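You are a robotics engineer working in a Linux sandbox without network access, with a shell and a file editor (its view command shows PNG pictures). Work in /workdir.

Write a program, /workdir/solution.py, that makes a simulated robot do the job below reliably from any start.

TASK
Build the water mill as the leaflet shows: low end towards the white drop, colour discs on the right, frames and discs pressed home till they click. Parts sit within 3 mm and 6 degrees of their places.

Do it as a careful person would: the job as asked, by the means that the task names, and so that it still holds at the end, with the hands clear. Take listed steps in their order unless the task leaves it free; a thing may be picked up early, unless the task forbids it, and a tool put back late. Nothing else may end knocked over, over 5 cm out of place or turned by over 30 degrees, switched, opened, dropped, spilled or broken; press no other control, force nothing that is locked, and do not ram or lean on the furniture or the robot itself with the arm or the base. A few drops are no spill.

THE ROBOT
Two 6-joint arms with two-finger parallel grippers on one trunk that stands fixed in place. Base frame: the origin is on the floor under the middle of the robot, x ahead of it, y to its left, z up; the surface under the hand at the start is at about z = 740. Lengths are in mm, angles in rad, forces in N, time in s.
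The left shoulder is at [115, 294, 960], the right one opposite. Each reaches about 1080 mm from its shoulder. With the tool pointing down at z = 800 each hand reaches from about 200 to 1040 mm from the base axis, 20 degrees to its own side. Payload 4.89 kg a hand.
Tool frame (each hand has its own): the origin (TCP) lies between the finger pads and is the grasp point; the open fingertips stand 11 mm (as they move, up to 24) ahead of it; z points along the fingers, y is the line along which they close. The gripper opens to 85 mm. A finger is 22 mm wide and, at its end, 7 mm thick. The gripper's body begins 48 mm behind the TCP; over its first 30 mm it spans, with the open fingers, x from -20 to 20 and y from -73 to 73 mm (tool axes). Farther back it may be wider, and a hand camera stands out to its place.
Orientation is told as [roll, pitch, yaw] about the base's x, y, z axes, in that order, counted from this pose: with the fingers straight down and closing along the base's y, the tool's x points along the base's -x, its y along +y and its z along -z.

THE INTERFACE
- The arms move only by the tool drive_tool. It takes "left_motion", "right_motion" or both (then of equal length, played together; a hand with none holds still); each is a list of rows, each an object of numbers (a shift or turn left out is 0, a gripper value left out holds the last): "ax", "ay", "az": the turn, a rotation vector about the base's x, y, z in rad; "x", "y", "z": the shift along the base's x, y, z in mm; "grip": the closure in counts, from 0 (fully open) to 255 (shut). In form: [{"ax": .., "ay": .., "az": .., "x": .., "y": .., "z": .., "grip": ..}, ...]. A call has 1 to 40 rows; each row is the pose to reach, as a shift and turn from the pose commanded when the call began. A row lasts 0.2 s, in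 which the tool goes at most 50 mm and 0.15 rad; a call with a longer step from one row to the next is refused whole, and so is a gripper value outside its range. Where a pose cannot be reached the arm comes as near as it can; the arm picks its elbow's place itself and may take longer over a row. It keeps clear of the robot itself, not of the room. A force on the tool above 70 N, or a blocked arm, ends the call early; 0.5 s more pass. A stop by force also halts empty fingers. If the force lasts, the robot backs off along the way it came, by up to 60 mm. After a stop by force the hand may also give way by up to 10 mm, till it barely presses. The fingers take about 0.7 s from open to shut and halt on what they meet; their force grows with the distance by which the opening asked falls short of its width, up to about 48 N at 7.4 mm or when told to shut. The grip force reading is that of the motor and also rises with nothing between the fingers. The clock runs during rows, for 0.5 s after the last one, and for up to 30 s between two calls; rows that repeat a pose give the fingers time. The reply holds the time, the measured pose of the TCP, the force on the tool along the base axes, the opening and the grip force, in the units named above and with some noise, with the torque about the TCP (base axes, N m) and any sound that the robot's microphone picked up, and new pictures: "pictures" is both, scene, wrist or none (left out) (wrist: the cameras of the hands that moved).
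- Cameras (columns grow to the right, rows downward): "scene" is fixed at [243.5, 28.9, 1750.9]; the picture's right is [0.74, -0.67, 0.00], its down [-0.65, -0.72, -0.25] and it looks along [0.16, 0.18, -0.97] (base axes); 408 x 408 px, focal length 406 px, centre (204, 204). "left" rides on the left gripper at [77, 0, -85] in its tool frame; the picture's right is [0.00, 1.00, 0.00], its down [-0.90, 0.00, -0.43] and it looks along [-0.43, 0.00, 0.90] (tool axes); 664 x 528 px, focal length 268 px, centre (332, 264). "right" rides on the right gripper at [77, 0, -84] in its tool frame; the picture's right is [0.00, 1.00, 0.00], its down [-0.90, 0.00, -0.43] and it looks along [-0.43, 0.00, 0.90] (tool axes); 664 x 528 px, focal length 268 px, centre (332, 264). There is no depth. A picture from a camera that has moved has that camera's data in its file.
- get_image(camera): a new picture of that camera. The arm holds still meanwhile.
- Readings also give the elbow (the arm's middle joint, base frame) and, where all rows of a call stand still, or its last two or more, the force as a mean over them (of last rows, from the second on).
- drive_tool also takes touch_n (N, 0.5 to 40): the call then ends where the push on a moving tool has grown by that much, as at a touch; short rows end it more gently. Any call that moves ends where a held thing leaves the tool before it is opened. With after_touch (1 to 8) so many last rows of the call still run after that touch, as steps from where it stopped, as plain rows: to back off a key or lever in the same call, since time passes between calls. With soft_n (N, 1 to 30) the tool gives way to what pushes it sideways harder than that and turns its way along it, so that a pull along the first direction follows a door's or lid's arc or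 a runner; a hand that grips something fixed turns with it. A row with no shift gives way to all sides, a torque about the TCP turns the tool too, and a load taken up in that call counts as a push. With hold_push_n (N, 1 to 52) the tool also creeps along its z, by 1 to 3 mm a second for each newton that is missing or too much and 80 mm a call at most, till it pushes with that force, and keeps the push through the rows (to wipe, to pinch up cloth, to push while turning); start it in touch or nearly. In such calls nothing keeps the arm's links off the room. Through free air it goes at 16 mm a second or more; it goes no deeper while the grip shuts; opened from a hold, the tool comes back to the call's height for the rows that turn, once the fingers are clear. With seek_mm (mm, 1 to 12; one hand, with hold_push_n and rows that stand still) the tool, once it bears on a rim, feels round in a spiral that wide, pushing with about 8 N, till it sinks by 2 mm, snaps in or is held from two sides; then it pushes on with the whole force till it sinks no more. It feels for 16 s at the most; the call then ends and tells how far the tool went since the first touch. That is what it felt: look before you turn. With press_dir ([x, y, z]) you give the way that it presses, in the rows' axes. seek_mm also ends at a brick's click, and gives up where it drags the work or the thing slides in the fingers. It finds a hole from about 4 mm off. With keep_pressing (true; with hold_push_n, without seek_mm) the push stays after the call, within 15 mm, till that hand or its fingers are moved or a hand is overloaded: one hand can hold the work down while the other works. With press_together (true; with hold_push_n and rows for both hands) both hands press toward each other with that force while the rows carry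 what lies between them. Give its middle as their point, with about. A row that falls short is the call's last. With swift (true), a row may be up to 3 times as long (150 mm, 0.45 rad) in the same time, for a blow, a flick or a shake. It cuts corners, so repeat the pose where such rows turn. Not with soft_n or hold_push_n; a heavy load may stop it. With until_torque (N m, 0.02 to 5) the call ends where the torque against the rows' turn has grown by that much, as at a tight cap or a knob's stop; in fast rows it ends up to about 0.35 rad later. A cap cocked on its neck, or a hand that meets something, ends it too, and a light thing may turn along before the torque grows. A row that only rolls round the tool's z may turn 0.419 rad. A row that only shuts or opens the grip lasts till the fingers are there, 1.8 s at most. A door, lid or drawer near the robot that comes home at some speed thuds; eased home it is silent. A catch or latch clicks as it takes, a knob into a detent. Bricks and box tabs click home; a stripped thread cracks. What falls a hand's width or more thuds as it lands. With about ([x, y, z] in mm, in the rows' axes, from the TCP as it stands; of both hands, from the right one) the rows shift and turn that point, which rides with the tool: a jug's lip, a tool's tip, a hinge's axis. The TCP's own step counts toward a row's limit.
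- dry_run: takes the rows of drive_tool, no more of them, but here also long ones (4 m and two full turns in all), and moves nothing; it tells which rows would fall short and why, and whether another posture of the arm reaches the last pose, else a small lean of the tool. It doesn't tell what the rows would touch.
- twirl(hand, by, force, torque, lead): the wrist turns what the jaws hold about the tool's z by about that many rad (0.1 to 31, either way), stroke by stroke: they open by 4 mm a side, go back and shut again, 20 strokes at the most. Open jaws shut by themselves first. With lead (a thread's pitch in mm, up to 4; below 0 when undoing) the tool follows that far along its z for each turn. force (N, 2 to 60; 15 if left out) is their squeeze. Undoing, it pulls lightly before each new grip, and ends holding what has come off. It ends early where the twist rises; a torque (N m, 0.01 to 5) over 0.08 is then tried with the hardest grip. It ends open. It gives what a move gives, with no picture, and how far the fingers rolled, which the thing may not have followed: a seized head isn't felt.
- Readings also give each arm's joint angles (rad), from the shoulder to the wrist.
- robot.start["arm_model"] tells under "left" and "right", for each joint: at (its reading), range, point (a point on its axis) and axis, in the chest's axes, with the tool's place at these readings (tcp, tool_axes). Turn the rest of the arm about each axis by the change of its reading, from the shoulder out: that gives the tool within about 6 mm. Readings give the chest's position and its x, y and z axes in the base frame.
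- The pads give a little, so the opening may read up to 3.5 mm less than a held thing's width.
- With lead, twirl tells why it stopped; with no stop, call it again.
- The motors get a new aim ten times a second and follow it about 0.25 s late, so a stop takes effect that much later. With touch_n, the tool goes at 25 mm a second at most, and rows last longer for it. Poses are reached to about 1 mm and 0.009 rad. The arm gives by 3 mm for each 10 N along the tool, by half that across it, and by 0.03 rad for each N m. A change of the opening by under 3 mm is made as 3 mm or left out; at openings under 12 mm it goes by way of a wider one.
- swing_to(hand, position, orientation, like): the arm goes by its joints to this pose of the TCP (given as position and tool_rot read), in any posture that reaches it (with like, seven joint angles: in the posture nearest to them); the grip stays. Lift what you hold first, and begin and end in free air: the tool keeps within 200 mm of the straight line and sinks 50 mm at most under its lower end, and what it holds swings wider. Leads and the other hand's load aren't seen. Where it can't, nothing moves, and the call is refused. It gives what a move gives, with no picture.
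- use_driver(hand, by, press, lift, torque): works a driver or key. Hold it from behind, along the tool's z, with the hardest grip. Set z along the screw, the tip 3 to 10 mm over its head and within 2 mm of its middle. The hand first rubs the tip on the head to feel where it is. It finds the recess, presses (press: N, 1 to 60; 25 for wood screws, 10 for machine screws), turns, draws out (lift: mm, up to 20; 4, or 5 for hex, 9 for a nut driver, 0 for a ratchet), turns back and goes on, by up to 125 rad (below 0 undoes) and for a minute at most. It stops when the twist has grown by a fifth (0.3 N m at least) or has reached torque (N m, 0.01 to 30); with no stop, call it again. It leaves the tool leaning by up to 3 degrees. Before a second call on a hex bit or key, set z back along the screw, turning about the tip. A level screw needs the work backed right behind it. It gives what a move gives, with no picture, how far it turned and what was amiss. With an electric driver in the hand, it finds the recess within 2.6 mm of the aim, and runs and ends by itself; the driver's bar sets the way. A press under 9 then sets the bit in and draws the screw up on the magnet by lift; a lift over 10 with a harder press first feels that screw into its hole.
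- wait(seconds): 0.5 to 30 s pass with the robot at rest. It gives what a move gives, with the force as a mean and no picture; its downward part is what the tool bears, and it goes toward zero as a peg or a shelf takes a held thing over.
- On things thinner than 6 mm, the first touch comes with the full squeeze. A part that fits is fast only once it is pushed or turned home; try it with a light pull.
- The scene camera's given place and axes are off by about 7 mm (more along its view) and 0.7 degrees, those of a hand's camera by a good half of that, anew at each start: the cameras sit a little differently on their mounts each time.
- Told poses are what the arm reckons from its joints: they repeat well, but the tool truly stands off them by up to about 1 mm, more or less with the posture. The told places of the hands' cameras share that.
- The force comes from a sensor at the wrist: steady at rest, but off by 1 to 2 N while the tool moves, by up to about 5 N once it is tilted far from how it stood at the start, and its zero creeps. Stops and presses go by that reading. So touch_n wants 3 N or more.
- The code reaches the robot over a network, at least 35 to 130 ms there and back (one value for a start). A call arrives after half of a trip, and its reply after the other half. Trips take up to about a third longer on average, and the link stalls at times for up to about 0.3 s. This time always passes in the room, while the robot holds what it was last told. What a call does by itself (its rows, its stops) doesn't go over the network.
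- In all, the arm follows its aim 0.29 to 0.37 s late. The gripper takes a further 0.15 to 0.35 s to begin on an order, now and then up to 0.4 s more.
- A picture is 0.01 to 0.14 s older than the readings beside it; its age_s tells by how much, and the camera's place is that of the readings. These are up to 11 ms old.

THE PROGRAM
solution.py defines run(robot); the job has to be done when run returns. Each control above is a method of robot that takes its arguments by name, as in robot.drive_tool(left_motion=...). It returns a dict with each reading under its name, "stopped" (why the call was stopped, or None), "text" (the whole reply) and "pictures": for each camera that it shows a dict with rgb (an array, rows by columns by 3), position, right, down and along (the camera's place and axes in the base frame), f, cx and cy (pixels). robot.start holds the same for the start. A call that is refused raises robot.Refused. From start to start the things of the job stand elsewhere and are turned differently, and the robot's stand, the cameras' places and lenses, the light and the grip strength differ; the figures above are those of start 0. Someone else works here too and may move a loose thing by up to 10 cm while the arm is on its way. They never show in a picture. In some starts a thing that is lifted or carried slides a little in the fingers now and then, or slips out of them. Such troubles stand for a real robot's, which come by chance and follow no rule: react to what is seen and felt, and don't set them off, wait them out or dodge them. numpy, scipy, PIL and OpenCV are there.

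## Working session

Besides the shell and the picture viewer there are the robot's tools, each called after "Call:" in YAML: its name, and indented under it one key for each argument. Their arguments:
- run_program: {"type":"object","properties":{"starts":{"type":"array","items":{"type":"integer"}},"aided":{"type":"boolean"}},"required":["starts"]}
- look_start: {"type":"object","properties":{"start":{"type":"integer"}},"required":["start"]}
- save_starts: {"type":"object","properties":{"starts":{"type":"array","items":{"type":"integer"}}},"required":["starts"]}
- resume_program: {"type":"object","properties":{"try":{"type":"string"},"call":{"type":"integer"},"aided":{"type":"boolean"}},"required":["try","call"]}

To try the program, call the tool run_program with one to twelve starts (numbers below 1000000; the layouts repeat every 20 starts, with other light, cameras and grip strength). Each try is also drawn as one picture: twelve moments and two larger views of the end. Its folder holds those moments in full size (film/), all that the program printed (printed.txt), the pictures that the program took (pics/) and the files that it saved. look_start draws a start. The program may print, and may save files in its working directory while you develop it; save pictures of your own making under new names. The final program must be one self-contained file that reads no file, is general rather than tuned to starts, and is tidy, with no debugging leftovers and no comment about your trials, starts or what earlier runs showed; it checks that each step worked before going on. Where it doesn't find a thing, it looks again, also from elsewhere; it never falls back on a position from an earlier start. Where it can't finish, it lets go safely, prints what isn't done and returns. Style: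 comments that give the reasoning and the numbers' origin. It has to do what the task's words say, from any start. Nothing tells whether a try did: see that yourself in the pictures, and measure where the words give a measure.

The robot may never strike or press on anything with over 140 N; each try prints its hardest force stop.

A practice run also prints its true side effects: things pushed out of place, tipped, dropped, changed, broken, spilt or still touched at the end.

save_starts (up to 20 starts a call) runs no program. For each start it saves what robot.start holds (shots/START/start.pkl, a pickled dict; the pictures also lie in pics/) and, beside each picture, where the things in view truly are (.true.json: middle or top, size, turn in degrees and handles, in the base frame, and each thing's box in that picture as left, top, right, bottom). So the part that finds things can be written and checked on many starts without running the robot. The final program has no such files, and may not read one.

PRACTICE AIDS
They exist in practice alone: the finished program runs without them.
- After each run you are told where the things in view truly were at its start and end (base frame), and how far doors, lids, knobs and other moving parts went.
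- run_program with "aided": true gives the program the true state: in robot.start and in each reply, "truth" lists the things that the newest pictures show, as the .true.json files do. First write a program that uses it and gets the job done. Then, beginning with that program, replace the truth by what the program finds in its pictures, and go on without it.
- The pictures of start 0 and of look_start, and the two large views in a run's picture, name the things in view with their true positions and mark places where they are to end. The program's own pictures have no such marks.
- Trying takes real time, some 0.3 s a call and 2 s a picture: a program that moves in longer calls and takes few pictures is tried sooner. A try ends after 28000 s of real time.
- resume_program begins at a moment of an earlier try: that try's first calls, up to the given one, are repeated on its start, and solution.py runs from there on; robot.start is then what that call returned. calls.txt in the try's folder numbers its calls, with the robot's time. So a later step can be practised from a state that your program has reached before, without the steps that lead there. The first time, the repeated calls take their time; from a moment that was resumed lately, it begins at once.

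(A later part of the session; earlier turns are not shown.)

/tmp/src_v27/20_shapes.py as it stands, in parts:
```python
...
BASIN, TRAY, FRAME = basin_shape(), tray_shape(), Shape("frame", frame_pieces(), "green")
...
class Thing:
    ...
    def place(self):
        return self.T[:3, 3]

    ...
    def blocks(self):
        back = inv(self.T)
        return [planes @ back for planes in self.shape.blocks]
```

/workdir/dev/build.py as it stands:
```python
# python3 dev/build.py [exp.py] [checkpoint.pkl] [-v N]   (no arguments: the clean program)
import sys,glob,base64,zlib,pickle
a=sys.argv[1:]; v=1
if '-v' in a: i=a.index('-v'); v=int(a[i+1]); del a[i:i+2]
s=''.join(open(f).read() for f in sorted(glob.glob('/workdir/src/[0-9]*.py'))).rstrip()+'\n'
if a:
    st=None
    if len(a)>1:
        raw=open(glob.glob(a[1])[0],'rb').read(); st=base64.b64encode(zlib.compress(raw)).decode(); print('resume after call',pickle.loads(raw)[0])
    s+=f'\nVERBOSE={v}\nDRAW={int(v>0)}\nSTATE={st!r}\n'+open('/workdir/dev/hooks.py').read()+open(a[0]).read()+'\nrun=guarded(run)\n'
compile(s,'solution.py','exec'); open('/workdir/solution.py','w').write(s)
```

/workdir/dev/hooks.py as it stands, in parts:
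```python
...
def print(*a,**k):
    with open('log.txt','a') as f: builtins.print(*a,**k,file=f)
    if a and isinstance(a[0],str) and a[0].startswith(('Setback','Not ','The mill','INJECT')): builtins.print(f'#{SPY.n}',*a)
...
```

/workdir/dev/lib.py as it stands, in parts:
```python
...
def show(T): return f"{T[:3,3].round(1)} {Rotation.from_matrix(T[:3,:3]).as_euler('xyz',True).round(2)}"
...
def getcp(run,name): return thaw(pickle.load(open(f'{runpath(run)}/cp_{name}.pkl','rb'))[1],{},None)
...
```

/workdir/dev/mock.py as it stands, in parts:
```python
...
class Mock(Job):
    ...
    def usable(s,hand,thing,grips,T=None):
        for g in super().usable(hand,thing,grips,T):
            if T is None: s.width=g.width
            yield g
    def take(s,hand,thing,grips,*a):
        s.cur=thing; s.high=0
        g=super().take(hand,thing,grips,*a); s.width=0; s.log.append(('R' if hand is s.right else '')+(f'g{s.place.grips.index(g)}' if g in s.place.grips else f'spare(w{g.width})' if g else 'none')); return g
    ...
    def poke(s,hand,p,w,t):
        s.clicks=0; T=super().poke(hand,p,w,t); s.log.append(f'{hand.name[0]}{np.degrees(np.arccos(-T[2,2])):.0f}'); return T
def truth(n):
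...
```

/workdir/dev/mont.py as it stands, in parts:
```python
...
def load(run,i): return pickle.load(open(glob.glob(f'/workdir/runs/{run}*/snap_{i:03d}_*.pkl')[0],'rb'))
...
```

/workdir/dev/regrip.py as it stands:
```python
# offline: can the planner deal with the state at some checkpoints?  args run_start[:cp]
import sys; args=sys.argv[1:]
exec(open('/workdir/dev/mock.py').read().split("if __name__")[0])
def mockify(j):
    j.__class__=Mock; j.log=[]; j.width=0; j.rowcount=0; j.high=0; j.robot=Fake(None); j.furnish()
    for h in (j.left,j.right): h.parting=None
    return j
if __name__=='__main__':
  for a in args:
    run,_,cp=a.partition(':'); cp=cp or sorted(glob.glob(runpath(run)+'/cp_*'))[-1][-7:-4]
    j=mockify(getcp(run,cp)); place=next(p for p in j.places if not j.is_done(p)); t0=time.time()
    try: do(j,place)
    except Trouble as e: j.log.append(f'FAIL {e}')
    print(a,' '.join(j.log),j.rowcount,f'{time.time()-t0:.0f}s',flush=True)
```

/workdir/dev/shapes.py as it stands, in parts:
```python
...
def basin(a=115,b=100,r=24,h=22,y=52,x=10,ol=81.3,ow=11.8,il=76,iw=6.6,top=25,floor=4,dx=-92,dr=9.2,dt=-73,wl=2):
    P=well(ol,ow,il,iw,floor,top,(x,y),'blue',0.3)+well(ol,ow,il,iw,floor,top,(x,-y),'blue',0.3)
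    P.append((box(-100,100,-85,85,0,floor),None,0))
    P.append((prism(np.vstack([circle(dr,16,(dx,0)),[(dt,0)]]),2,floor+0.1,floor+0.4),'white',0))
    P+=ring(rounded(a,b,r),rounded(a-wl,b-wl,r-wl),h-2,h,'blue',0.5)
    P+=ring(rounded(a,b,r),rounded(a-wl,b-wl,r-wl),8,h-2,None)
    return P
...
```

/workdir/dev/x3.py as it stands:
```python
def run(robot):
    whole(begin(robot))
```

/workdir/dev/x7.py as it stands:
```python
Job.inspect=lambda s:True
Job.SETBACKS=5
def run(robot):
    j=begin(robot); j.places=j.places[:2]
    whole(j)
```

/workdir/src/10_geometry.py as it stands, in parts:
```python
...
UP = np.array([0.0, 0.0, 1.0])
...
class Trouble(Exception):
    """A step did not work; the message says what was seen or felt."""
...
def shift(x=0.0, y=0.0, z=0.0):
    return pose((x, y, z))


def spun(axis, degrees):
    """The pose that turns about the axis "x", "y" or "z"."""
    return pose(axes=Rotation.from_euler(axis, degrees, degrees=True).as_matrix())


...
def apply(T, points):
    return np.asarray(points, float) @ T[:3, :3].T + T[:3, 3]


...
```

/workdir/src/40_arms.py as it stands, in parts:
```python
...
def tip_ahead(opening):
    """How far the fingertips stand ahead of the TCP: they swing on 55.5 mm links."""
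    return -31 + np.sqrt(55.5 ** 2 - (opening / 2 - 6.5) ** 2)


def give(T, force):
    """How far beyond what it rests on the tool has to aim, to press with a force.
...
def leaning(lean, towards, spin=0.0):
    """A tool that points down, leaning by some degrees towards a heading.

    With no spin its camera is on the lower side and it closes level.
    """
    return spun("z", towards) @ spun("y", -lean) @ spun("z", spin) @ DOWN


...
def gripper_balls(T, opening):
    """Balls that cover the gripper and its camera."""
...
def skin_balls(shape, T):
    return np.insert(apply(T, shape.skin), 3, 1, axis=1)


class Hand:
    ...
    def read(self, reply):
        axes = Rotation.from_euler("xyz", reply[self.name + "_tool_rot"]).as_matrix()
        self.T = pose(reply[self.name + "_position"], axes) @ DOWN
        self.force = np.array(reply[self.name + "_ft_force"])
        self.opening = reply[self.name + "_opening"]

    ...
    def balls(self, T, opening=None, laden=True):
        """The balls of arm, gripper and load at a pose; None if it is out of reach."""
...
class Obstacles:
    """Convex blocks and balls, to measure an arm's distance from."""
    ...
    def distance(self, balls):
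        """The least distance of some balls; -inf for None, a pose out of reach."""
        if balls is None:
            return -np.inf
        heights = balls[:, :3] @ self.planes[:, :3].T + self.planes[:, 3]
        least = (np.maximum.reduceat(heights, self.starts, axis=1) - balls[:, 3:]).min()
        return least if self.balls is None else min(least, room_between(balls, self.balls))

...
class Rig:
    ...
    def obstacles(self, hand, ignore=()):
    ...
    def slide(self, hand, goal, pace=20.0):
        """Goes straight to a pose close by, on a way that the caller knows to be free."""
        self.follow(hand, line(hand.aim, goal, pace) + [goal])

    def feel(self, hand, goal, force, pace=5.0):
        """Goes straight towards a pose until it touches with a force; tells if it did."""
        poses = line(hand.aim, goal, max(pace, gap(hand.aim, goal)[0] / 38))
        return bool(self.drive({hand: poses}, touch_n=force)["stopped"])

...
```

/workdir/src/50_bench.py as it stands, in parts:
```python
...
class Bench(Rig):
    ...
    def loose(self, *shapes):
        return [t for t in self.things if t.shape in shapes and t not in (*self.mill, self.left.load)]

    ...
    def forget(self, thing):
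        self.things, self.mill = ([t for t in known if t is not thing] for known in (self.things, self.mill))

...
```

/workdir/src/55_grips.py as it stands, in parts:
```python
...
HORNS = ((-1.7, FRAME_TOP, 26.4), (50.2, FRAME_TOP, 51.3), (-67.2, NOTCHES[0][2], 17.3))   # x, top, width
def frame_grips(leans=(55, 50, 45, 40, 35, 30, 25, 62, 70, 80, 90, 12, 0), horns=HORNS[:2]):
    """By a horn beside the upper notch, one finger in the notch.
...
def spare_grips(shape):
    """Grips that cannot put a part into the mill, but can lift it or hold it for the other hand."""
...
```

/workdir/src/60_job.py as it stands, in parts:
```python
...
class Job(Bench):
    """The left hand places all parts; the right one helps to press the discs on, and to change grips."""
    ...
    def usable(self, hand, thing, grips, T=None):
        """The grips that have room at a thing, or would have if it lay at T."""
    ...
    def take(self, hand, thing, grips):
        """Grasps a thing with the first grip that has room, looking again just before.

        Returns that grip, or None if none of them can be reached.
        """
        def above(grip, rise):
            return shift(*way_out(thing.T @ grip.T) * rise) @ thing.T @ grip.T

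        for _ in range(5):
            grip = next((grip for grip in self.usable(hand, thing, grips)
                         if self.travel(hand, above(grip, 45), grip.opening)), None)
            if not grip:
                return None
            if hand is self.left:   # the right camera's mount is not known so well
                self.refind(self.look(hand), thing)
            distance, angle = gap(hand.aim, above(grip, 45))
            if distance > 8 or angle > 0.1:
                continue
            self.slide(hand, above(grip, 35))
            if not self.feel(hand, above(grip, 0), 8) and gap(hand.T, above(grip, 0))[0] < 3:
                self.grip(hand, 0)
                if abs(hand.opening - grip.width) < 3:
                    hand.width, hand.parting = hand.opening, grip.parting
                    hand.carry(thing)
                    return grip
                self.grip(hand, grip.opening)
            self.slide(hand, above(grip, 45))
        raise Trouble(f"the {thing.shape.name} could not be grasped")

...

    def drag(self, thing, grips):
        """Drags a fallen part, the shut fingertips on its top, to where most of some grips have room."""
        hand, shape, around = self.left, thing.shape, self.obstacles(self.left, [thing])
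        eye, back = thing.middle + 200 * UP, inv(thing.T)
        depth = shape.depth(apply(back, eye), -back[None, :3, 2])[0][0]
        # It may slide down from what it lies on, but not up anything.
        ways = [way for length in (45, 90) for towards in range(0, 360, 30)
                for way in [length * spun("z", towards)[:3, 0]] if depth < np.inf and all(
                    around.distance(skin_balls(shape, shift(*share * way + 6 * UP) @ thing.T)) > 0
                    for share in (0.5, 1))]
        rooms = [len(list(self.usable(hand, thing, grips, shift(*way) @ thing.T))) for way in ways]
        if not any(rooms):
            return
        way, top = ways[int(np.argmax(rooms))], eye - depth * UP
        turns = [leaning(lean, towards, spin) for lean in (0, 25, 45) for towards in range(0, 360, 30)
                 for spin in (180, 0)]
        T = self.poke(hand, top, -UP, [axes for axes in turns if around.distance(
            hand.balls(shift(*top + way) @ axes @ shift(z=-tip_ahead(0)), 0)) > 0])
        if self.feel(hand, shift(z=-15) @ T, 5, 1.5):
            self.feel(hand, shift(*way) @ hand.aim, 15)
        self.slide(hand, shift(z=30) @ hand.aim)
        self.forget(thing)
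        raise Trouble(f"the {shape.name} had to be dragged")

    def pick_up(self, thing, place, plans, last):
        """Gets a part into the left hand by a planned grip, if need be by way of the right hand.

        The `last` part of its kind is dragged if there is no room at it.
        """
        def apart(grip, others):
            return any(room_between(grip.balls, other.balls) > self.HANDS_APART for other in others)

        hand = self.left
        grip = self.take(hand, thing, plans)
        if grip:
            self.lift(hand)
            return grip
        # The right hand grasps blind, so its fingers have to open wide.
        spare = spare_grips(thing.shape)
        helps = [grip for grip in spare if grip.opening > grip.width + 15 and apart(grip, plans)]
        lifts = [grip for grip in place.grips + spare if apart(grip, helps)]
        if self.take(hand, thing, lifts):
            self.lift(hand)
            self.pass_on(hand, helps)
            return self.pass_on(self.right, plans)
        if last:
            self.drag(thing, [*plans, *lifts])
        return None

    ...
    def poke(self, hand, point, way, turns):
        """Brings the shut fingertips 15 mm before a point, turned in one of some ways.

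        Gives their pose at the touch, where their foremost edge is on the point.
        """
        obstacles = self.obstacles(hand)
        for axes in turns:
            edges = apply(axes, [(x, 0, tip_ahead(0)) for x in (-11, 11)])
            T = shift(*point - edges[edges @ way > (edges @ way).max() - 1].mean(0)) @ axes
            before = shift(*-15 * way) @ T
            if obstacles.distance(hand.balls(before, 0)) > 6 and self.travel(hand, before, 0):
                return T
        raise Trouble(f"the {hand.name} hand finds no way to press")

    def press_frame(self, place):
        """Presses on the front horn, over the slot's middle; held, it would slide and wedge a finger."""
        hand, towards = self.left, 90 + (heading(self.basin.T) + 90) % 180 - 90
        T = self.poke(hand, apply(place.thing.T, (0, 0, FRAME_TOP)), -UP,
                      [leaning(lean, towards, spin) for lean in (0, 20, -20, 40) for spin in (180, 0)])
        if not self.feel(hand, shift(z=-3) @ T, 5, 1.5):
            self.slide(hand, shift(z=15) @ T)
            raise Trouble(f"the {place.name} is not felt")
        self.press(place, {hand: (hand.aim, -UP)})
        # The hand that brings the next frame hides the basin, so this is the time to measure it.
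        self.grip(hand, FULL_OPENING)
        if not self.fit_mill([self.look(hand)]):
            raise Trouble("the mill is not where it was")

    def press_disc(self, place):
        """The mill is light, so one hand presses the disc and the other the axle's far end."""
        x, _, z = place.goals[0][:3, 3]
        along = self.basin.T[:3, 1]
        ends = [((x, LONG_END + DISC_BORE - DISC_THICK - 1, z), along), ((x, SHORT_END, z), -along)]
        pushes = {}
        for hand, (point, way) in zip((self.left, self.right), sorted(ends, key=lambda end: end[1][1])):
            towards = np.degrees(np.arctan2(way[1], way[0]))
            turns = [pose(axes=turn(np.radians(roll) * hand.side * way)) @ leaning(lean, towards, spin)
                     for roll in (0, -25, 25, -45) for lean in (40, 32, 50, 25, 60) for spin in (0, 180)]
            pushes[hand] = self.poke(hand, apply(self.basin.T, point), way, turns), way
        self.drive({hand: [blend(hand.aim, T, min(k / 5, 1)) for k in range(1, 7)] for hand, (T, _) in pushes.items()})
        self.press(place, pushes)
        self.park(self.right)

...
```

```bash
cd /workdir && sed -n 1,75p runs/029_start25/log.txt | cut -c1-260
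```

```text
== checkpoint 115 after call 115
===== second frame cpu 2
   TAKE frame [576.4 466.6 770.3] [-90.06   0.26 -51.86] None
   TAKE frame [576.4 466.6 770.3] [-90.06   0.26 -51.86] None
Setback: the second frame lies out of reach.
#117 t177.2 l 9r  p[414.4, 155.9, 1109.3] F[-0.2, 0.5, -0.4] M[-0.08, -0.03, -0.03] o85.1  
#118 look left
#120 t179.3 l 6r  p[424.1, 53.0, 1071.1] F[0.1, 1.1, -0.8] M[-0.16, -0.01, -0.04] o85.1  
#121 look left
#123 t183.6 l 17r  p[520.8, 188.7, 1051.8] F[-0.3, -1.2, -0.9] M[0.19, -0.05, -0.01] o85.1  
#124 look left
   fit basin sup 0.93 n 1856 dx [-0.02  0.12 -1.15] [ 0.04  0.03 -0.01] -> [520.5 156.5 738.8] [0.04 0.03 0.68]
   fit frame sup 0.98 n 469 dx [ 1.83 -1.53  0.96] [-0.08 -0.02  0.01] -> [575.8 468.4 768.5] [-90.     0.21 -51.88]
   fit wheel sup 0.86 n 474 dx [-0.11  0.13 -0.63] [ 0.22 -0.   -0.04] -> [ 553.9 -102.9  786.4] [ 0.22 -0.    3.1 ]
   fit wheel sup 0.84 n 487 dx [-0.24  0.23 -0.59] [ 0.2  -0.   -0.11] -> [653.7 -98.  786.4] [ 0.2  -0.    3.31]
   fit bridge sup 0.91 n 832 dx [ 0.25 -0.1  -0.79] [-0.05 -0.16  0.04] -> [594.2 360.9 744.2] [-0.05 -0.16 93.76]
   fit hopper sup 0.92 n 210 dx [ 0.18  0.13 -0.32] [ 0.01  0.05 -0.59] -> [454.3 -41.8 747.7] [0.01 0.05 3.49]
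   fit disc sup 0.87 n 170 dx [ 0.13 -0.34 -0.11] [ 0.01  0.01 -6.72] -> [443.8 467.3 744.9] [  0.01   0.01 -13.24]
   fit disc sup 0.80 n 148 dx [ 0.94 -1.47 -0.65] [0.   0.01 0.01] -> [422.4 359.  742.7] [  -0.01   -1.41 -158.18]
   fit strainer sup 0.99 n 133 dx [-0.11  0.13  0.25] [-0.05 -0.04  0.08] -> [ 461.4 -171.5  745.3] [-0.05 -0.04  5.91]
== checkpoint 124 after call 124
===== second frame cpu 4
   TAKE frame [575.8 468.4 768.5] [-90.     0.21 -51.88] None
   TAKE frame [575.8 468.4 768.5] [-90.     0.21 -51.88] None
#126 t190.3 l 20r g255  p[612.0, 438.8, 869.6] F[0.1, -2.1, -1.5] M[0.35, -0.06, 0.08] o0.0  
#127 t192.3 l 7r g255  p[640.0, 514.5, 814.2] F[0.2, -0.9, -2.0] M[0.27, -0.11, 0.04] o0.0  
#128 t195.3 l 20r {'touch_n': 5} p[639.7, 514.5, 801.7] F[-0.1, -0.5, -1.5] M[0.2, -0.13, -0.01] o0.0 stopped in row 12 (left hand): the force on the tool changed by as much as was asked; the commanded pose now l 
#129 t197.7 l 9r {'touch_n': 15} p[600.6, 492.2, 801.9] F[1.2, -0.6, -1.8] M[0.24, 0.02, 0.11] o0.0  
#130 t199.0 l 3r  p[600.4, 492.1, 831.5] F[0.0, -1.4, -2.3] M[0.34, -0.12, 0.04] o0.0  
Setback: the frame had to be dragged.
#132 t203.4 l 18r  p[413.7, 156.5, 1109.2] F[-0.2, 0.6, -0.4] M[-0.08, -0.05, -0.02] o0.0  
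#133 t205.5 l 2r g0  p[413.7, 156.6, 1109.2] F[-0.4, 0.5, -0.4] M[-0.07, -0.07, -0.02] o85.1  
#134 look left
#136 t207.6 l 6r  p[424.8, 53.1, 1071.4] F[-0.6, 1.2, -0.2] M[-0.17, -0.08, -0.03] o85.1  
#137 look left
#139 t211.8 l 17r  p[520.3, 188.4, 1051.2] F[-0.7, -0.8, -0.3] M[0.12, -0.11, -0.04] o85.1  
#140 look left
   fit basin sup 0.93 n 1858 dx [-0.    0.01 -1.11] [0.05 0.04 0.01] -> [520.4 156.5 738.9] [0.05 0.04 0.69]
#142 t216.1 l 15r  p[513.4, 430.8, 1007.7] F[-0.3, 0.3, -1.3] M[0.0, -0.12, -0.04] o85.1  
#143 look left
#145 t220.0 l 15r  p[598.8, 394.3, 1012.2] F[0.1, -0.8, -0.2] M[0.12, 0.01, 0.01] o85.1  
#146 look left
#148 t223.1 l 11r  p[602.3, 425.6, 1021.8] F[-0.5, -0.8, -0.4] M[0.11, -0.09, -0.01] o85.1  
#149 look left
   search frame [(0.19, [587.0, 491.0, 749.0], -135), (0.15, [576.0, 483.0, 749.0], -134), (0.12, [572.0, 483.0, 749.0], 167)]
   RECOGNISED frame 3 views near [598. 478. 798.] [571.7 460.9 770.4] [-90.11   0.23 -49.46]
   fit wheel sup 0.85 n 474 dx [ 0.14  0.09 -0.56] [ 0.22 -0.   -0.06] -> [ 554.  -102.8  786.4] [ 0.22 -0.    3.04]
   fit wheel sup 0.83 n 487 dx [-0.05  0.14 -0.54] [ 0.19 -0.    0.06] -> [653.7 -97.9 786.5] [ 0.19 -0.    3.38]
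   fit bridge sup 0.91 n 808 dx [-0.06  0.11 -0.64] [-0.05 -0.18 -0.02] -> [594.1 360.9 744.4] [-0.05 -0.18 93.74]
   fit hopper sup 0.95 n 210 dx [-0.08  0.   -0.34] [0.02 0.02 0.48] -> [454.2 -41.8 747.7] [0.02 0.02 3.97]
   fit disc sup 0.85 n 170 dx [-0.26  0.01 -0.09] [0.01 0.   6.38] -> [443.5 467.3 744.9] [ 0.01  0.   -6.86]
   fit disc sup 0.82 n 144 dx [ 0.09 -0.29 -0.47] [0.01 0.   0.  ] -> [421.8 359.1 742.9] [  -0.02   -1.42 -158.18]
   fit strainer sup 1.00 n 131 dx [0.25 0.01 0.24] [-0.04 -0.04 -0.03] -> [ 461.6 -171.5  745.2] [-0.04 -0.04  5.87]
== checkpoint 149 after call 149
===== second frame cpu 9
   TAKE frame [571.7 460.9 770.4] [-90.11   0.23 -49.46] None
   TAKE frame [571.7 460.9 770.4] [-90.11   0.23 -49.46] None
#151 t231.7 l 20r g255  p[619.1, 471.9, 907.5] F[0.1, -1.1, -0.6] M[0.18, -0.02, 0.03] o0.0  
#152 t235.7 l 17r g255  p[633.0, 509.4, 816.2] F[-0.3, -1.2, -2.2] M[0.32, -0.15, 0.02] o0.0  
#153 t239.0 l 21r {'touch_n': 5} p[633.1, 509.4, 801.5] F[-0.2, -1.6, -1.9] M[0.34, -0.15, 0.04] o0.0 stopped in row 14 (left hand): the force on the tool changed by as much as was asked; the commanded pose now l 
#154 t241.7 l 10r {'touch_n': 15} p[594.1, 487.0, 801.6] F[0.7, -0.7, -0.1] M[0.34, -0.13, 0.05] o0.0  
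#155 t242.9 l 3r  p[594.3, 486.8, 831.7] F[-0.4, -1.2, -1.9] M[0.29, -0.15, -0.01] o0.0  
Setback: the frame had to be dragged.
#157 t247.3 l 18r  p[414.0, 156.3, 1108.5] F[0.0, 0.2, -0.4] M[-0.04, -0.02, -0.02] o0.0  
#158 t249.2 l 2r g0  p[414.1, 156.4, 1109.4] F[-0.3, 0.7, -0.6] M[-0.09, -0.07, -0.01] o84.8  
#159 look left
#161 t251.2 l 6r  p[424.4, 53.6, 1071.4] F[-0.7, 1.3, -0.6] M[-0.2, -0.1, -0.02] o84.8  
#162 look left
#164 t255.4 l 17r  p[520.4, 188.2, 1052.0] F[-0.3, -1.2, -0.1] M[0.16, -0.06, -0.02] o84.8  
#165 look left
   fit basin sup 0.93 n 1859 dx [-0.15  0.12 -1.13] [0.06 0.03 0.02] -> [520.3 156.6 738.9] [0.06 0.03 0.71]
#167 t259.6 l 15r  p[511.0, 431.1, 1007.3] F[-0.7, -0.7, -1.5] M[0.12, -0.18, 0.0] o84.8  
#168 look left
#170 t263.4 l 15r  p[595.5, 393.9, 1012.3] F[0.5, -0.9, 0.2] M[0.1, 0.06, 0.03] o84.8  
#171 look left
```

View /workdir/runs/029_start25/film.png

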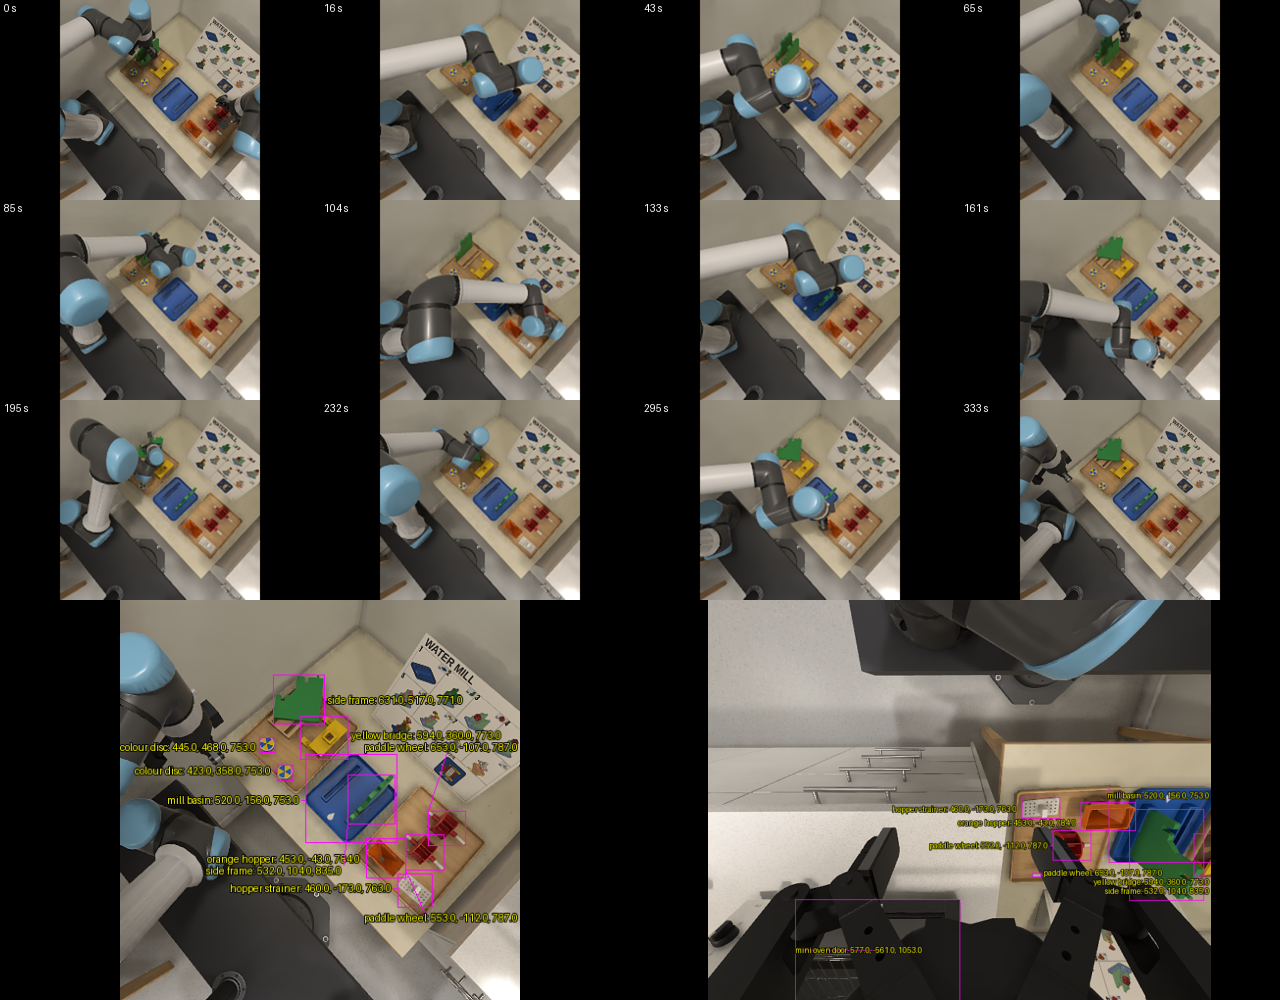

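```bash
cd /workdir && python3 - <<'E'
p='src/60_job.py'; s=open(p).read()
s=s.replace("""            self.feel(hand, shift(*way) @ hand.aim, 15)
""","""            self.slide(hand, shift(*give(T, -9 * UP)) @ hand.aim)
            self.feel(hand, shift(*way) @ hand.aim, 20)
""")
open(p,'w').write(s)
E
python3 dev/build.py dev/x7.py runs/027_start25/cp_115.pkl
```

```text
resume after call 115
```

Call:
resume_program:
  try: "027_start25"
  call: 115

```text
start 25: the program ran to its end; ended at 341 s after 96 calls; force stops 0; side effects: none; picture: runs/030_start25/film.png
truly, at the start (base frame, mm): mill basin middle [518.0, 155.0, 753.0], turned -90.0 degrees; paddle wheel middle [653.0, -107.0, 787.0], turned 96.0 degrees; paddle wheel middle [553.0, -112.0, 787.0], turned 96.0 degrees; yellow bridge middle [593.0, 359.0, 773.0], turned 4.0 degrees; orange hopper middle [453.0, -43.0, 784.0], turned -88.0 degrees; hopper strainer middle [460.0, -173.0, 763.0], turned -85.0 degrees; side frame middle [584.0, 515.0, 836.0], turned -86.0 degrees; colour disc middle [445.0, 468.0, 753.0], turned -61.0 degrees; side frame middle [588.0, 458.0, 836.0], turned -86.0 degrees; colour disc middle [452.0, 368.0, 753.0], turned -36.0 degrees; frame tray middle [544.0, 420.0, 752.0], turned -86.0 degrees; wheel tray middle [560.0, -103.0, 753.0], turned -88.0 degrees; water mill leaflet middle [866.0, 101.0, 873.0], turned -90.0 degrees
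truly, at the end (base frame, mm): mill basin middle [520.0, 156.0, 753.0], turned -90.0 degrees; paddle wheel middle [653.0, -107.0, 787.0], turned 96.0 degrees; paddle wheel middle [553.0, -112.0, 787.0], turned 96.0 degrees; yellow bridge middle [583.0, 354.0, 773.0], turned 5.0 degrees; orange hopper middle [453.0, -43.0, 784.0], turned -88.0 degrees; hopper strainer middle [460.0, -173.0, 763.0], turned -85.0 degrees; side frame middle [605.0, 509.0, 771.0], turned 54.0 degrees; colour disc middle [430.0, 458.0, 753.0], turned -59.0 degrees; side frame middle [532.0, 104.0, 835.0], turned -90.0 degrees; colour disc middle [412.0, 348.0, 753.0], turned -13.0 degrees; mini oven door middle [577.0, -561.0, 1053.0], turned to -0.0 degrees (shut 0.0, open 88.0)
truly, parts that move: mini oven door turns from 0 (shut) to 88 (open) degrees: -0 at the start, -0 to -0 on the way, -0 at the end
#115 Setback: the second frame lies out of reach.
#131 Setback: the frame had to be dragged.
#157 Setback: the frame had to be dragged.
#183 Setback: the frame had to be dragged.
#209 Setback: the frame had to be dragged.
#211 Not done: the second frame is not in its place.
```

```bash
cd /workdir && grep -n "touch_n\|RECOG\|Setback\| 2r  p" runs/030_start25/log.txt | cut -c1-200
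```

```text
5:Setback: the second frame lies out of reach.
27:#128 t195.5 l 20r {'touch_n': 5} p[639.3, 514.4, 801.7] F[0.5, -0.8, -1.5] M[0.26, -0.11, 0.04] o0.0 stopped in row 12 (left hand): the force on the tool changed by as much as was asked; the comman
28:#129 t196.5 l 2r  p[639.4, 514.5, 801.6] F[-2.6, -1.7, 4.8] M[0.28, -0.12, -0.01] o0.0  
29:#130 t199.0 l 9r {'touch_n': 20} p[602.4, 493.3, 801.6] F[3.7, 1.4, 5.1] M[0.41, -0.25, -0.01] o0.0  
31:Setback: the frame had to be dragged.
47:   RECOGNISED frame 3 views near [583. 472. 798.] [551.8 459.9 770.3] [-90.1    0.03 -55.19]
61:#154 t240.8 l 20r {'touch_n': 5} p[618.6, 501.5, 801.6] F[0.0, -1.7, -1.6] M[0.4, -0.2, 0.02] o0.0 stopped in row 13 (left hand): the force on the tool changed by as much as was asked; the commande
62:#155 t241.8 l 2r  p[618.7, 501.5, 801.5] F[-3.1, -2.8, 4.9] M[0.42, -0.18, 0.0] o0.0  
63:#156 t244.3 l 9r {'touch_n': 20} p[575.7, 502.5, 801.6] F[4.8, -1.6, 4.4] M[0.42, -0.27, 0.0] o0.0  
65:Setback: the frame had to be dragged.
81:   RECOGNISED frame 3 views near [580. 474. 798.] [548.7 461.9 770.4] [-90.15   0.07 -55.44]
95:#180 t285.5 l 20r {'touch_n': 5} p[615.6, 503.4, 801.8] F[-0.3, -0.5, -0.9] M[0.21, -0.17, -0.05] o0.0 stopped in row 12 (left hand): the force on the tool changed by as much as was asked; the comm
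96:#181 t286.6 l 2r  p[615.7, 503.4, 801.7] F[-3.0, -1.4, 6.0] M[0.18, -0.12, -0.02] o0.0  
97:#182 t289.1 l 9r {'touch_n': 20} p[572.5, 504.3, 801.6] F[5.1, -1.1, 4.3] M[0.46, -0.23, 0.05] o0.0  
99:Setback: the frame had to be dragged.
115:   RECOGNISED frame 3 views near [577. 476. 798.] [545.7 463.9 770.3] [-90.09   0.08 -55.61]
129:#206 t330.7 l 20r {'touch_n': 5} p[612.9, 504.4, 801.6] F[0.7, -2.0, -1.1] M[0.35, -0.06, 0.11] o0.0 stopped in row 13 (left hand): the force on the tool changed by as much as was asked; the comma
130:#207 t331.7 l 2r  p[613.0, 504.6, 801.5] F[0.5, -4.4, 5.4] M[0.3, -0.08, 0.12] o0.0  
131:#208 t336.0 l 18r {'touch_n': 20} p[537.0, 461.9, 801.6] F[4.7, 1.1, 4.6] M[0.47, -0.24, 0.03] o0.0  
133:Setback: the frame had to be dragged.
```

View /workdir/runs/030_start25/film.png

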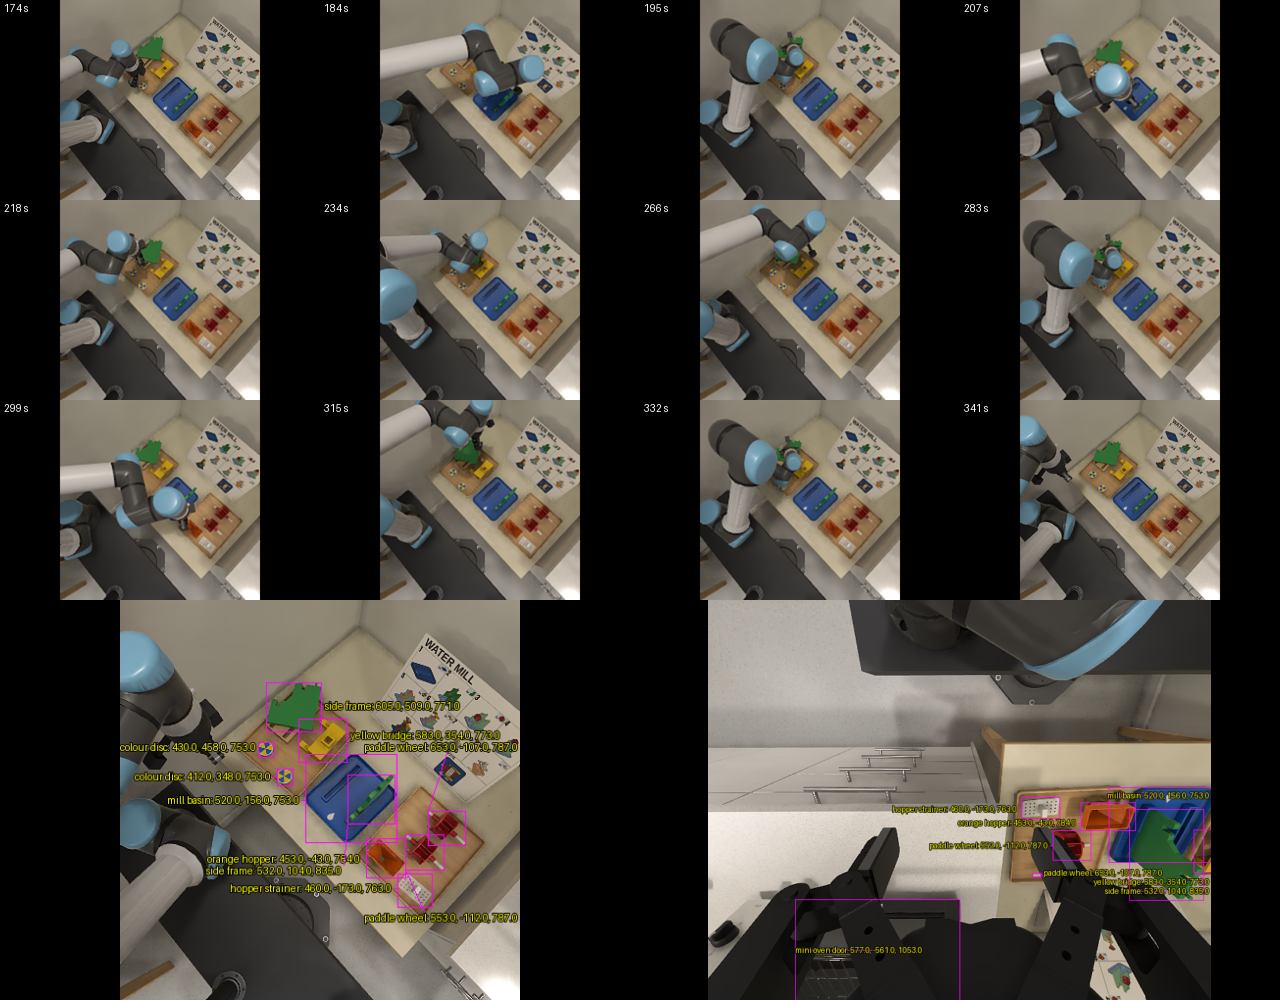

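```bash
cd /workdir && cat > dev/t1.py <<'E'
import sys; sys.argv=sys.argv[:1]
exec(open('/workdir/dev/regrip.py').read().split("if __name__=='__main__':\n  for")[0])
j=mockify(getcp('27_25','115')); th=j.loose(FRAME)[0]; h=j.left
print(show(th.T), j.wall, j.trays[1].place, j.basin.place)
for horns in (HORNS[:1],HORNS[1:2],HORNS[2:]):
  for lean in (70,90,105,120,135,145):
    out=[]
    for g in frame_grips((lean,),horns):
        tool=th.T@g.T
        if tool[2,2]<-0.3:
            it=Obstacles(th.blocks()).distance(gripper_balls(tool,g.opening))
            out.append(why(j,h,tool,g.opening,[th])+f' self{it:.0f}')
    print(horns[0][0],lean,out)
E
python3 dev/t1.py
```

```text
[576.4 466.6 770.3] [-90.06   0.26 -51.86] 566.9207502675913 [540.57162851 413.68575204 741.59789651] [520.47313957 156.36692277 738.96424241]
-1.7 70 ['-179:w1-room1 self0', '-179:w1-room1 self0']
-1.7 90 ['-125:w1-room1 self0', '-125:w1-room1 self0']
-1.7 105 ['-89:w1-room1 self0', '-89:w1-room1 self0']
-1.7 120 ['-59:w1-room1 self0', '-59:w1-room1 self0']
-1.7 135 ['-35:w1-room1 self0', '-35:w1-room1 self0']
-1.7 145 ['-23:w1-room1 self-2', '-23:w1-room1 self-22']
50.2 70 ['-147:w1-room1 self0', '-147:w1-room1 self0']
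50.2 90 ['-96:w1-room1 self0', '-96:w1-room1 self0']
50.2 105 ['-61:w1-room1 self0', '-61:w1-room1 self0']
50.2 120 ['-30:w1-room1 self0', '-30:w1-room1 self0']
50.2 135 ['-19:finger-room6 self0', '-19:finger-room6 self-0']
50.2 145 ['-16:finger-room6 self-2', '-16:finger-room6 self-23']
-67.2 70 ['roll-3.0 self0', '-172:w1-room1 self0']
-67.2 90 ['roll-3.0 self0', '-118:w1-room1 self0']
-67.2 105 ['-81:w1-room1 self0', '-81:w1-room1 self0']
-67.2 120 ['-51:w1-room1 self0', '-51:w1-room1 self0']
-67.2 135 ['-28:w1-room1 self0', '-28:w1-room1 self0']
-67.2 145 ['roll-3.0 self-2', '-17:w1-room1 self-2']
```

```bash
cd /workdir && python3 - <<'E'
p='src/60_job.py'; s=open(p).read()
old=s[s.index("    def drag(self"):s.index("    def pick_up(self")]
new='''    def nudge(self, thing, grips):
        """Pushes a fallen part, the shut fingertips at its edge, to where most of some grips have room."""
        hand, shape, back = self.left, thing.shape, inv(thing.T)
        around, pushes = self.obstacles(hand, [thing]), []
        for length, towards in itertools.product((45, 90), range(0, 360, 30)):
            way, across, _ = spun("z", towards)[:3, :3].T
            # It may slide down from what it lies on, but not up anything.
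            raised = (shift(*share * length * way + 6 * UP) @ thing.T for share in (0.5, 1))
            if any(around.distance(skin_balls(shape, T)) < 0 for T in raised):
                continue
            room = len(list(self.usable(hand, thing, grips, shift(*length * way) @ thing.T)))
            for aside in (0, 25, -25, 50, -50):     # the further off its middle, the more it turns instead
                eye = thing.middle + aside * across + 2 * UP - 200 * way
                depth = shape.depth(apply(back, eye), back[None, :3, :3] @ way)[0][0]
                if room and depth < np.inf:
                    pushes.append((room / (20 + abs(aside)), eye + depth * way, way, length))
        turns = [leaning(lean, towards, spin) for lean in (0, 25, 45) for towards in range(0, 360, 30)
                 for spin in (90, -90)]
        for _, point, way, length in sorted(pushes, key=lambda push: -push[0]):
            end = shift(*point + length * way)
            T = self.poke(hand, point, way, (axes for axes in turns if around.distance(
                hand.balls(end @ axes @ shift(z=-tip_ahead(0)), 0)) > 0))
            if T is not None:
                self.feel(hand, shift(*length * way) @ T, 6)
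                self.slide(hand, shift(*25 * UP - 15 * way) @ hand.aim)
                self.forget(thing)
                raise Trouble(f"the {shape.name} had to be pushed out of its corner")

'''
s=s.replace(old,new)
s=s.replace("self.drag(thing","self.nudge(thing").replace("is dragged if there","is nudged if there")
s=s.replace('''        Gives their pose at the touch, where their foremost edge is on the point.
''','''        Gives their pose at the touch, where their foremost edge is on the point; None if there is no way.
''')
s=s.replace('''        raise Trouble(f"the {hand.name} hand finds no way to press")

    def press_frame''','''        return None

    def press_frame''')
s=s.replace('''        if not self.feel(hand, shift(z=-3) @ T, 5, 1.5):
''','''        if T is None:
            raise Trouble(f"there is no way to press the {place.name}")
        if not self.feel(hand, shift(z=-3) @ T, 5, 1.5):
''')
s=s.replace('''            pushes[hand] = self.poke(hand, apply(self.basin.T, point), way, turns), way
''','''            pushes[hand] = self.poke(hand, apply(self.basin.T, point), way, turns), way
            if pushes[hand][0] is None:
                raise Trouble(f"there is no way to press the {place.name}")
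''')
open(p,'w').write(s)
E
time python3 dev/regrip.py 27_25 && python3 dev/build.py dev/x7.py runs/027_start25/cp_115.pkl
```

```text
Traceback (most recent call last):
  File "/workdir/dev/regrip.py", line 12, in <module>
    try: do(j,place)
         ~~^^^^^^^^^
  File "<string>", line 59, in do
  File "<string>", line 2088, in build
  File "<string>", line 2061, in fetch
  File "<string>", line 1940, in pick_up
  File "<string>", line 1910, in nudge
  File "<string>", line 38, in poke
TypeError: 'NoneType' object is not subscriptable

real	0m1.543s
user	0m1.672s
sys	0m0.064s
```

```bash
cd /workdir && python3 - <<'E'
p='dev/mock.py'; s=open(p).read()
s=s.replace("s.log.append(f'{hand.name[0]}{np.degrees(np.arccos(-T[2,2])):.0f}'); return T","s.log.append('-' if T is None else f'{hand.name[0]}{np.degrees(np.arccos(-T[2,2])):.0f}'); return T")
open(p,'w').write(s)
E
time python3 dev/regrip.py 27_25 && python3 dev/build.py dev/x7.py runs/027_start25/cp_115.pkl
```

```text
27_25 | none none - - - - - FAIL the second frame lies out of reach 0 1s
resume after call 115
real	0m1.846s
user	0m1.991s
sys	0m0.052s
```

```bash
cd /workdir && cat > dev/t1.py <<'E'
import sys; sys.argv=sys.argv[:1]
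exec(open('/workdir/dev/regrip.py').read().split("if __name__=='__main__':\n  for")[0])
j=mockify(getcp('27_25','115')); th=j.loose(FRAME)[0]; h=j.left
around=j.obstacles(h,[th]); G=j.places[1].grips+spare_grips(FRAME)
for L in (30,45,90):
  print(L,[(t,round(around.distance(skin_balls(FRAME,shift(*L*w+6*UP)@th.T))),len(list(j.usable(h,th,G,shift(*L*w)@th.T)))) for t in range(120,360,30) for w in [spun('z',t)[:3,0]]])
_p=Job.poke
def poke(s,hand,p,w,t):
    t=list(t); print(p.round(),w.round(2),len(t),[why(s,hand,shift(*p-15*w)@a@shift(z=-tip_ahead(0)),0) for a in t[-40::6]]); return None
Mock.poke=poke
try: j.nudge(th,G)
except Trouble as e: print(e)
E
python3 dev/t1.py; python3 - <<'E'
import json,glob
for n in range(20):
    out={}
    for f in glob.glob(f'/workdir/shots/{n}/pics/*.true.json'):
        for t in json.load(open(f))['things']: out[t['name']]=t
    L=out.get('water mill leaflet'); b=out['mill basin']; ft=out.get('frame tray')
    print(n,L and (L['centre'],L['yaw']),b['centre'][:2],b['yaw'],ft and ft['centre'][:2])
E
```

```text
30 [(120, -30, 0), (150, -19, 0), (180, -4, 0), (210, 5, 2), (240, -1, 0), (270, -11, 0), (300, -13, 0), (330, -9, 0)]
45 [(120, -43, 0), (150, -26, 0), (180, -4, 0), (210, 5, 2), (240, -2, 2), (270, -16, 2), (300, -26, 0), (330, -22, 0)]
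90 [(120, -82, 0), (150, -49, 0), (180, -4, 0), (210, -3, 6), (240, -3, 12), (270, -27, 8), (300, -42, 2), (330, -42, 0)]
[707. 556. 772.] [-0.87 -0.5   0.  ] 2 ['-38:cam-room6']
[724. 537. 772.] [-0.87 -0.5   0.  ] 1 ['-8:w3-room6']
[635. 544. 772.] [-0.87 -0.5   0.  ] 3 ['-5:finger-frame']
[740. 517. 772.] [-0.87 -0.5   0.  ] 4 ['-36:w3-room6']
[592. 548. 772.] [-0.87 -0.5   0.  ] 5 ['-7:finger-frame']
0 ([824.0, 190.0, 873.0], -92.0) [511.0, 165.0] -91.0 [488.0, 426.0]
1 None [552.0, 149.0] 95.0 [624.0, 425.0]
2 None [621.0, 365.0] -92.0 [613.0, 626.0]
3 None [576.0, 363.0] -92.0 [592.0, 629.0]
4 None [568.0, 155.0] -90.0 [594.0, 405.0]
5 ([866.0, 101.0, 873.0], -90.0) [518.0, 155.0] -90.0 [544.0, 420.0]
6 None [750.0, 197.0] -95.0 [733.0, 457.0]
7 ([822.0, 122.0, 873.0], -90.0) [491.0, 226.0] -88.0 [484.0, 487.0]
8 ([801.0, 109.0, 873.0], -88.0) [450.0, 143.0] -87.0 [518.0, 409.0]
9 ([864.0, 171.0, 873.0], -94.0) [526.0, 151.0] -91.0 [516.0, 429.0]
10 None [604.0, 153.0] -88.0 [590.0, 414.0]
11 None [616.0, 354.0] -89.0 [578.0, 620.0]
12 ([842.0, 141.0, 873.0], -100.0) [560.0, 207.0] -94.0 [536.0, 489.0]
13 None [638.0, 358.0] -83.0 [593.0, 640.0]
14 None [735.0, 357.0] -93.0 None
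15 None [687.0, 301.0] -83.0 [667.0, 571.0]
16 None [555.0, 205.0] -87.0 [563.0, 471.0]
17 ([724.0, 327.0, 873.0], -84.0) [418.0, 255.0] -90.0 [404.0, 524.0]
18 ([843.0, 98.0, 873.0], -101.0) [537.0, 165.0] -95.0 [506.0, 435.0]
19 ([742.0, 67.0, 873.0], -80.0) [394.0, 146.0] -95.0 [385.0, 419.0]
```

```bash
cd /workdir && python3 - <<'E'
p='src/60_job.py'; s=open(p).read()
s=s.replace("""            for aside in (0, 25, -25, 50, -50):     # the further off its middle, the more it turns instead
""","""            # The further off its middle, the more it turns instead. Leaning fingers need a longer run-up.
            for aside, run_up in itertools.product((0, 15, -15, 30, -30, 45, -45), (0, 14)):
""")
s=s.replace("pushes.append((room / (20 + abs(aside)), eye + depth * way, way, length))","pushes.append((room / (20 + abs(aside)), eye + (depth - run_up) * way, way, length))")
s=s.replace("for lean in (0, 25, 45) for towards in range(0, 360, 30)\n                 for spin in (90, -90)]","for lean in (0, 25, 45, 60) for towards in range(0, 360, 30)\n                 for spin in (90, -90, 180)]")
open(p,'w').write(s)
E
time python3 dev/regrip.py 27_25; python3 dev/t1.py | cut -c1-200
```

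```text
27_25 | none none - - - - - - - - - - - - - - FAIL the second frame lies out of reach 0 2s
30 [(120, -30, 0), (150, -19, 0), (180, -4, 0), (210, 5, 2), (240, -1, 0), (270, -11, 0), (300, -13, 0), (330, -9, 0)]
45 [(120, -43, 0), (150, -26, 0), (180, -4, 0), (210, 5, 2), (240, -2, 2), (270, -16, 2), (300, -26, 0), (330, -22, 0)]
90 [(120, -82, 0), (150, -49, 0), (180, -4, 0), (210, -3, 6), (240, -3, 12), (270, -27, 8), (300, -42, 2), (330, -42, 0)]
[707. 556. 772.] [-0.87 -0.5   0.  ] 3 ['-38:cam-room6']
[720. 563. 772.] [-0.87 -0.5   0.  ] 5 ['-31:cam-room6']
[716. 544. 772.] [-0.87 -0.5   0.  ] 3 ['-48:cam-room6']
[728. 551. 772.] [-0.87 -0.5   0.  ] 3 ['-12:w3-room6']
[699. 569. 772.] [-0.87 -0.5   0.  ] 5 ['-25:cam-room6']
[711. 576. 772.] [-0.87 -0.5   0.  ] 5 ['-19:finger-room1']
[727. 533. 772.] [-0.87 -0.5   0.  ] 4 ['-50:w2-room6']
[740. 540. 772.] [-0.87 -0.5   0.  ] 2 ['-23:w3-room6']
[624. 543. 772.] [-0.87 -0.5   0.  ] 8 ['-6:finger-frame', '-46:w2-room6']
[637. 550. 772.] [-0.87 -0.5   0.  ] 5 ['-1:finger-frame']
[749. 528. 772.] [-0.87 -0.5   0.  ] 1 ['-33:w3-room6']
[761. 535. 772.] [-0.87 -0.5   0.  ] 1 ['-45:w3-room6']
[612. 553. 772.] [-0.87 -0.5   0.  ] 8 ['-1:finger-frame', '-33:w2-room6']
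[624. 560. 772.] [-0.87 -0.5   0.  ] 9 ['-3:finger-room1', '-46:w2-room6']
real	0m2.673s
user	0m2.810s
sys	0m0.060s
```

```bash
cd /workdir
cp -r src /tmp/src_v31 && python3 dev/build.py dev/x3.py
```

```text
(no output)
```

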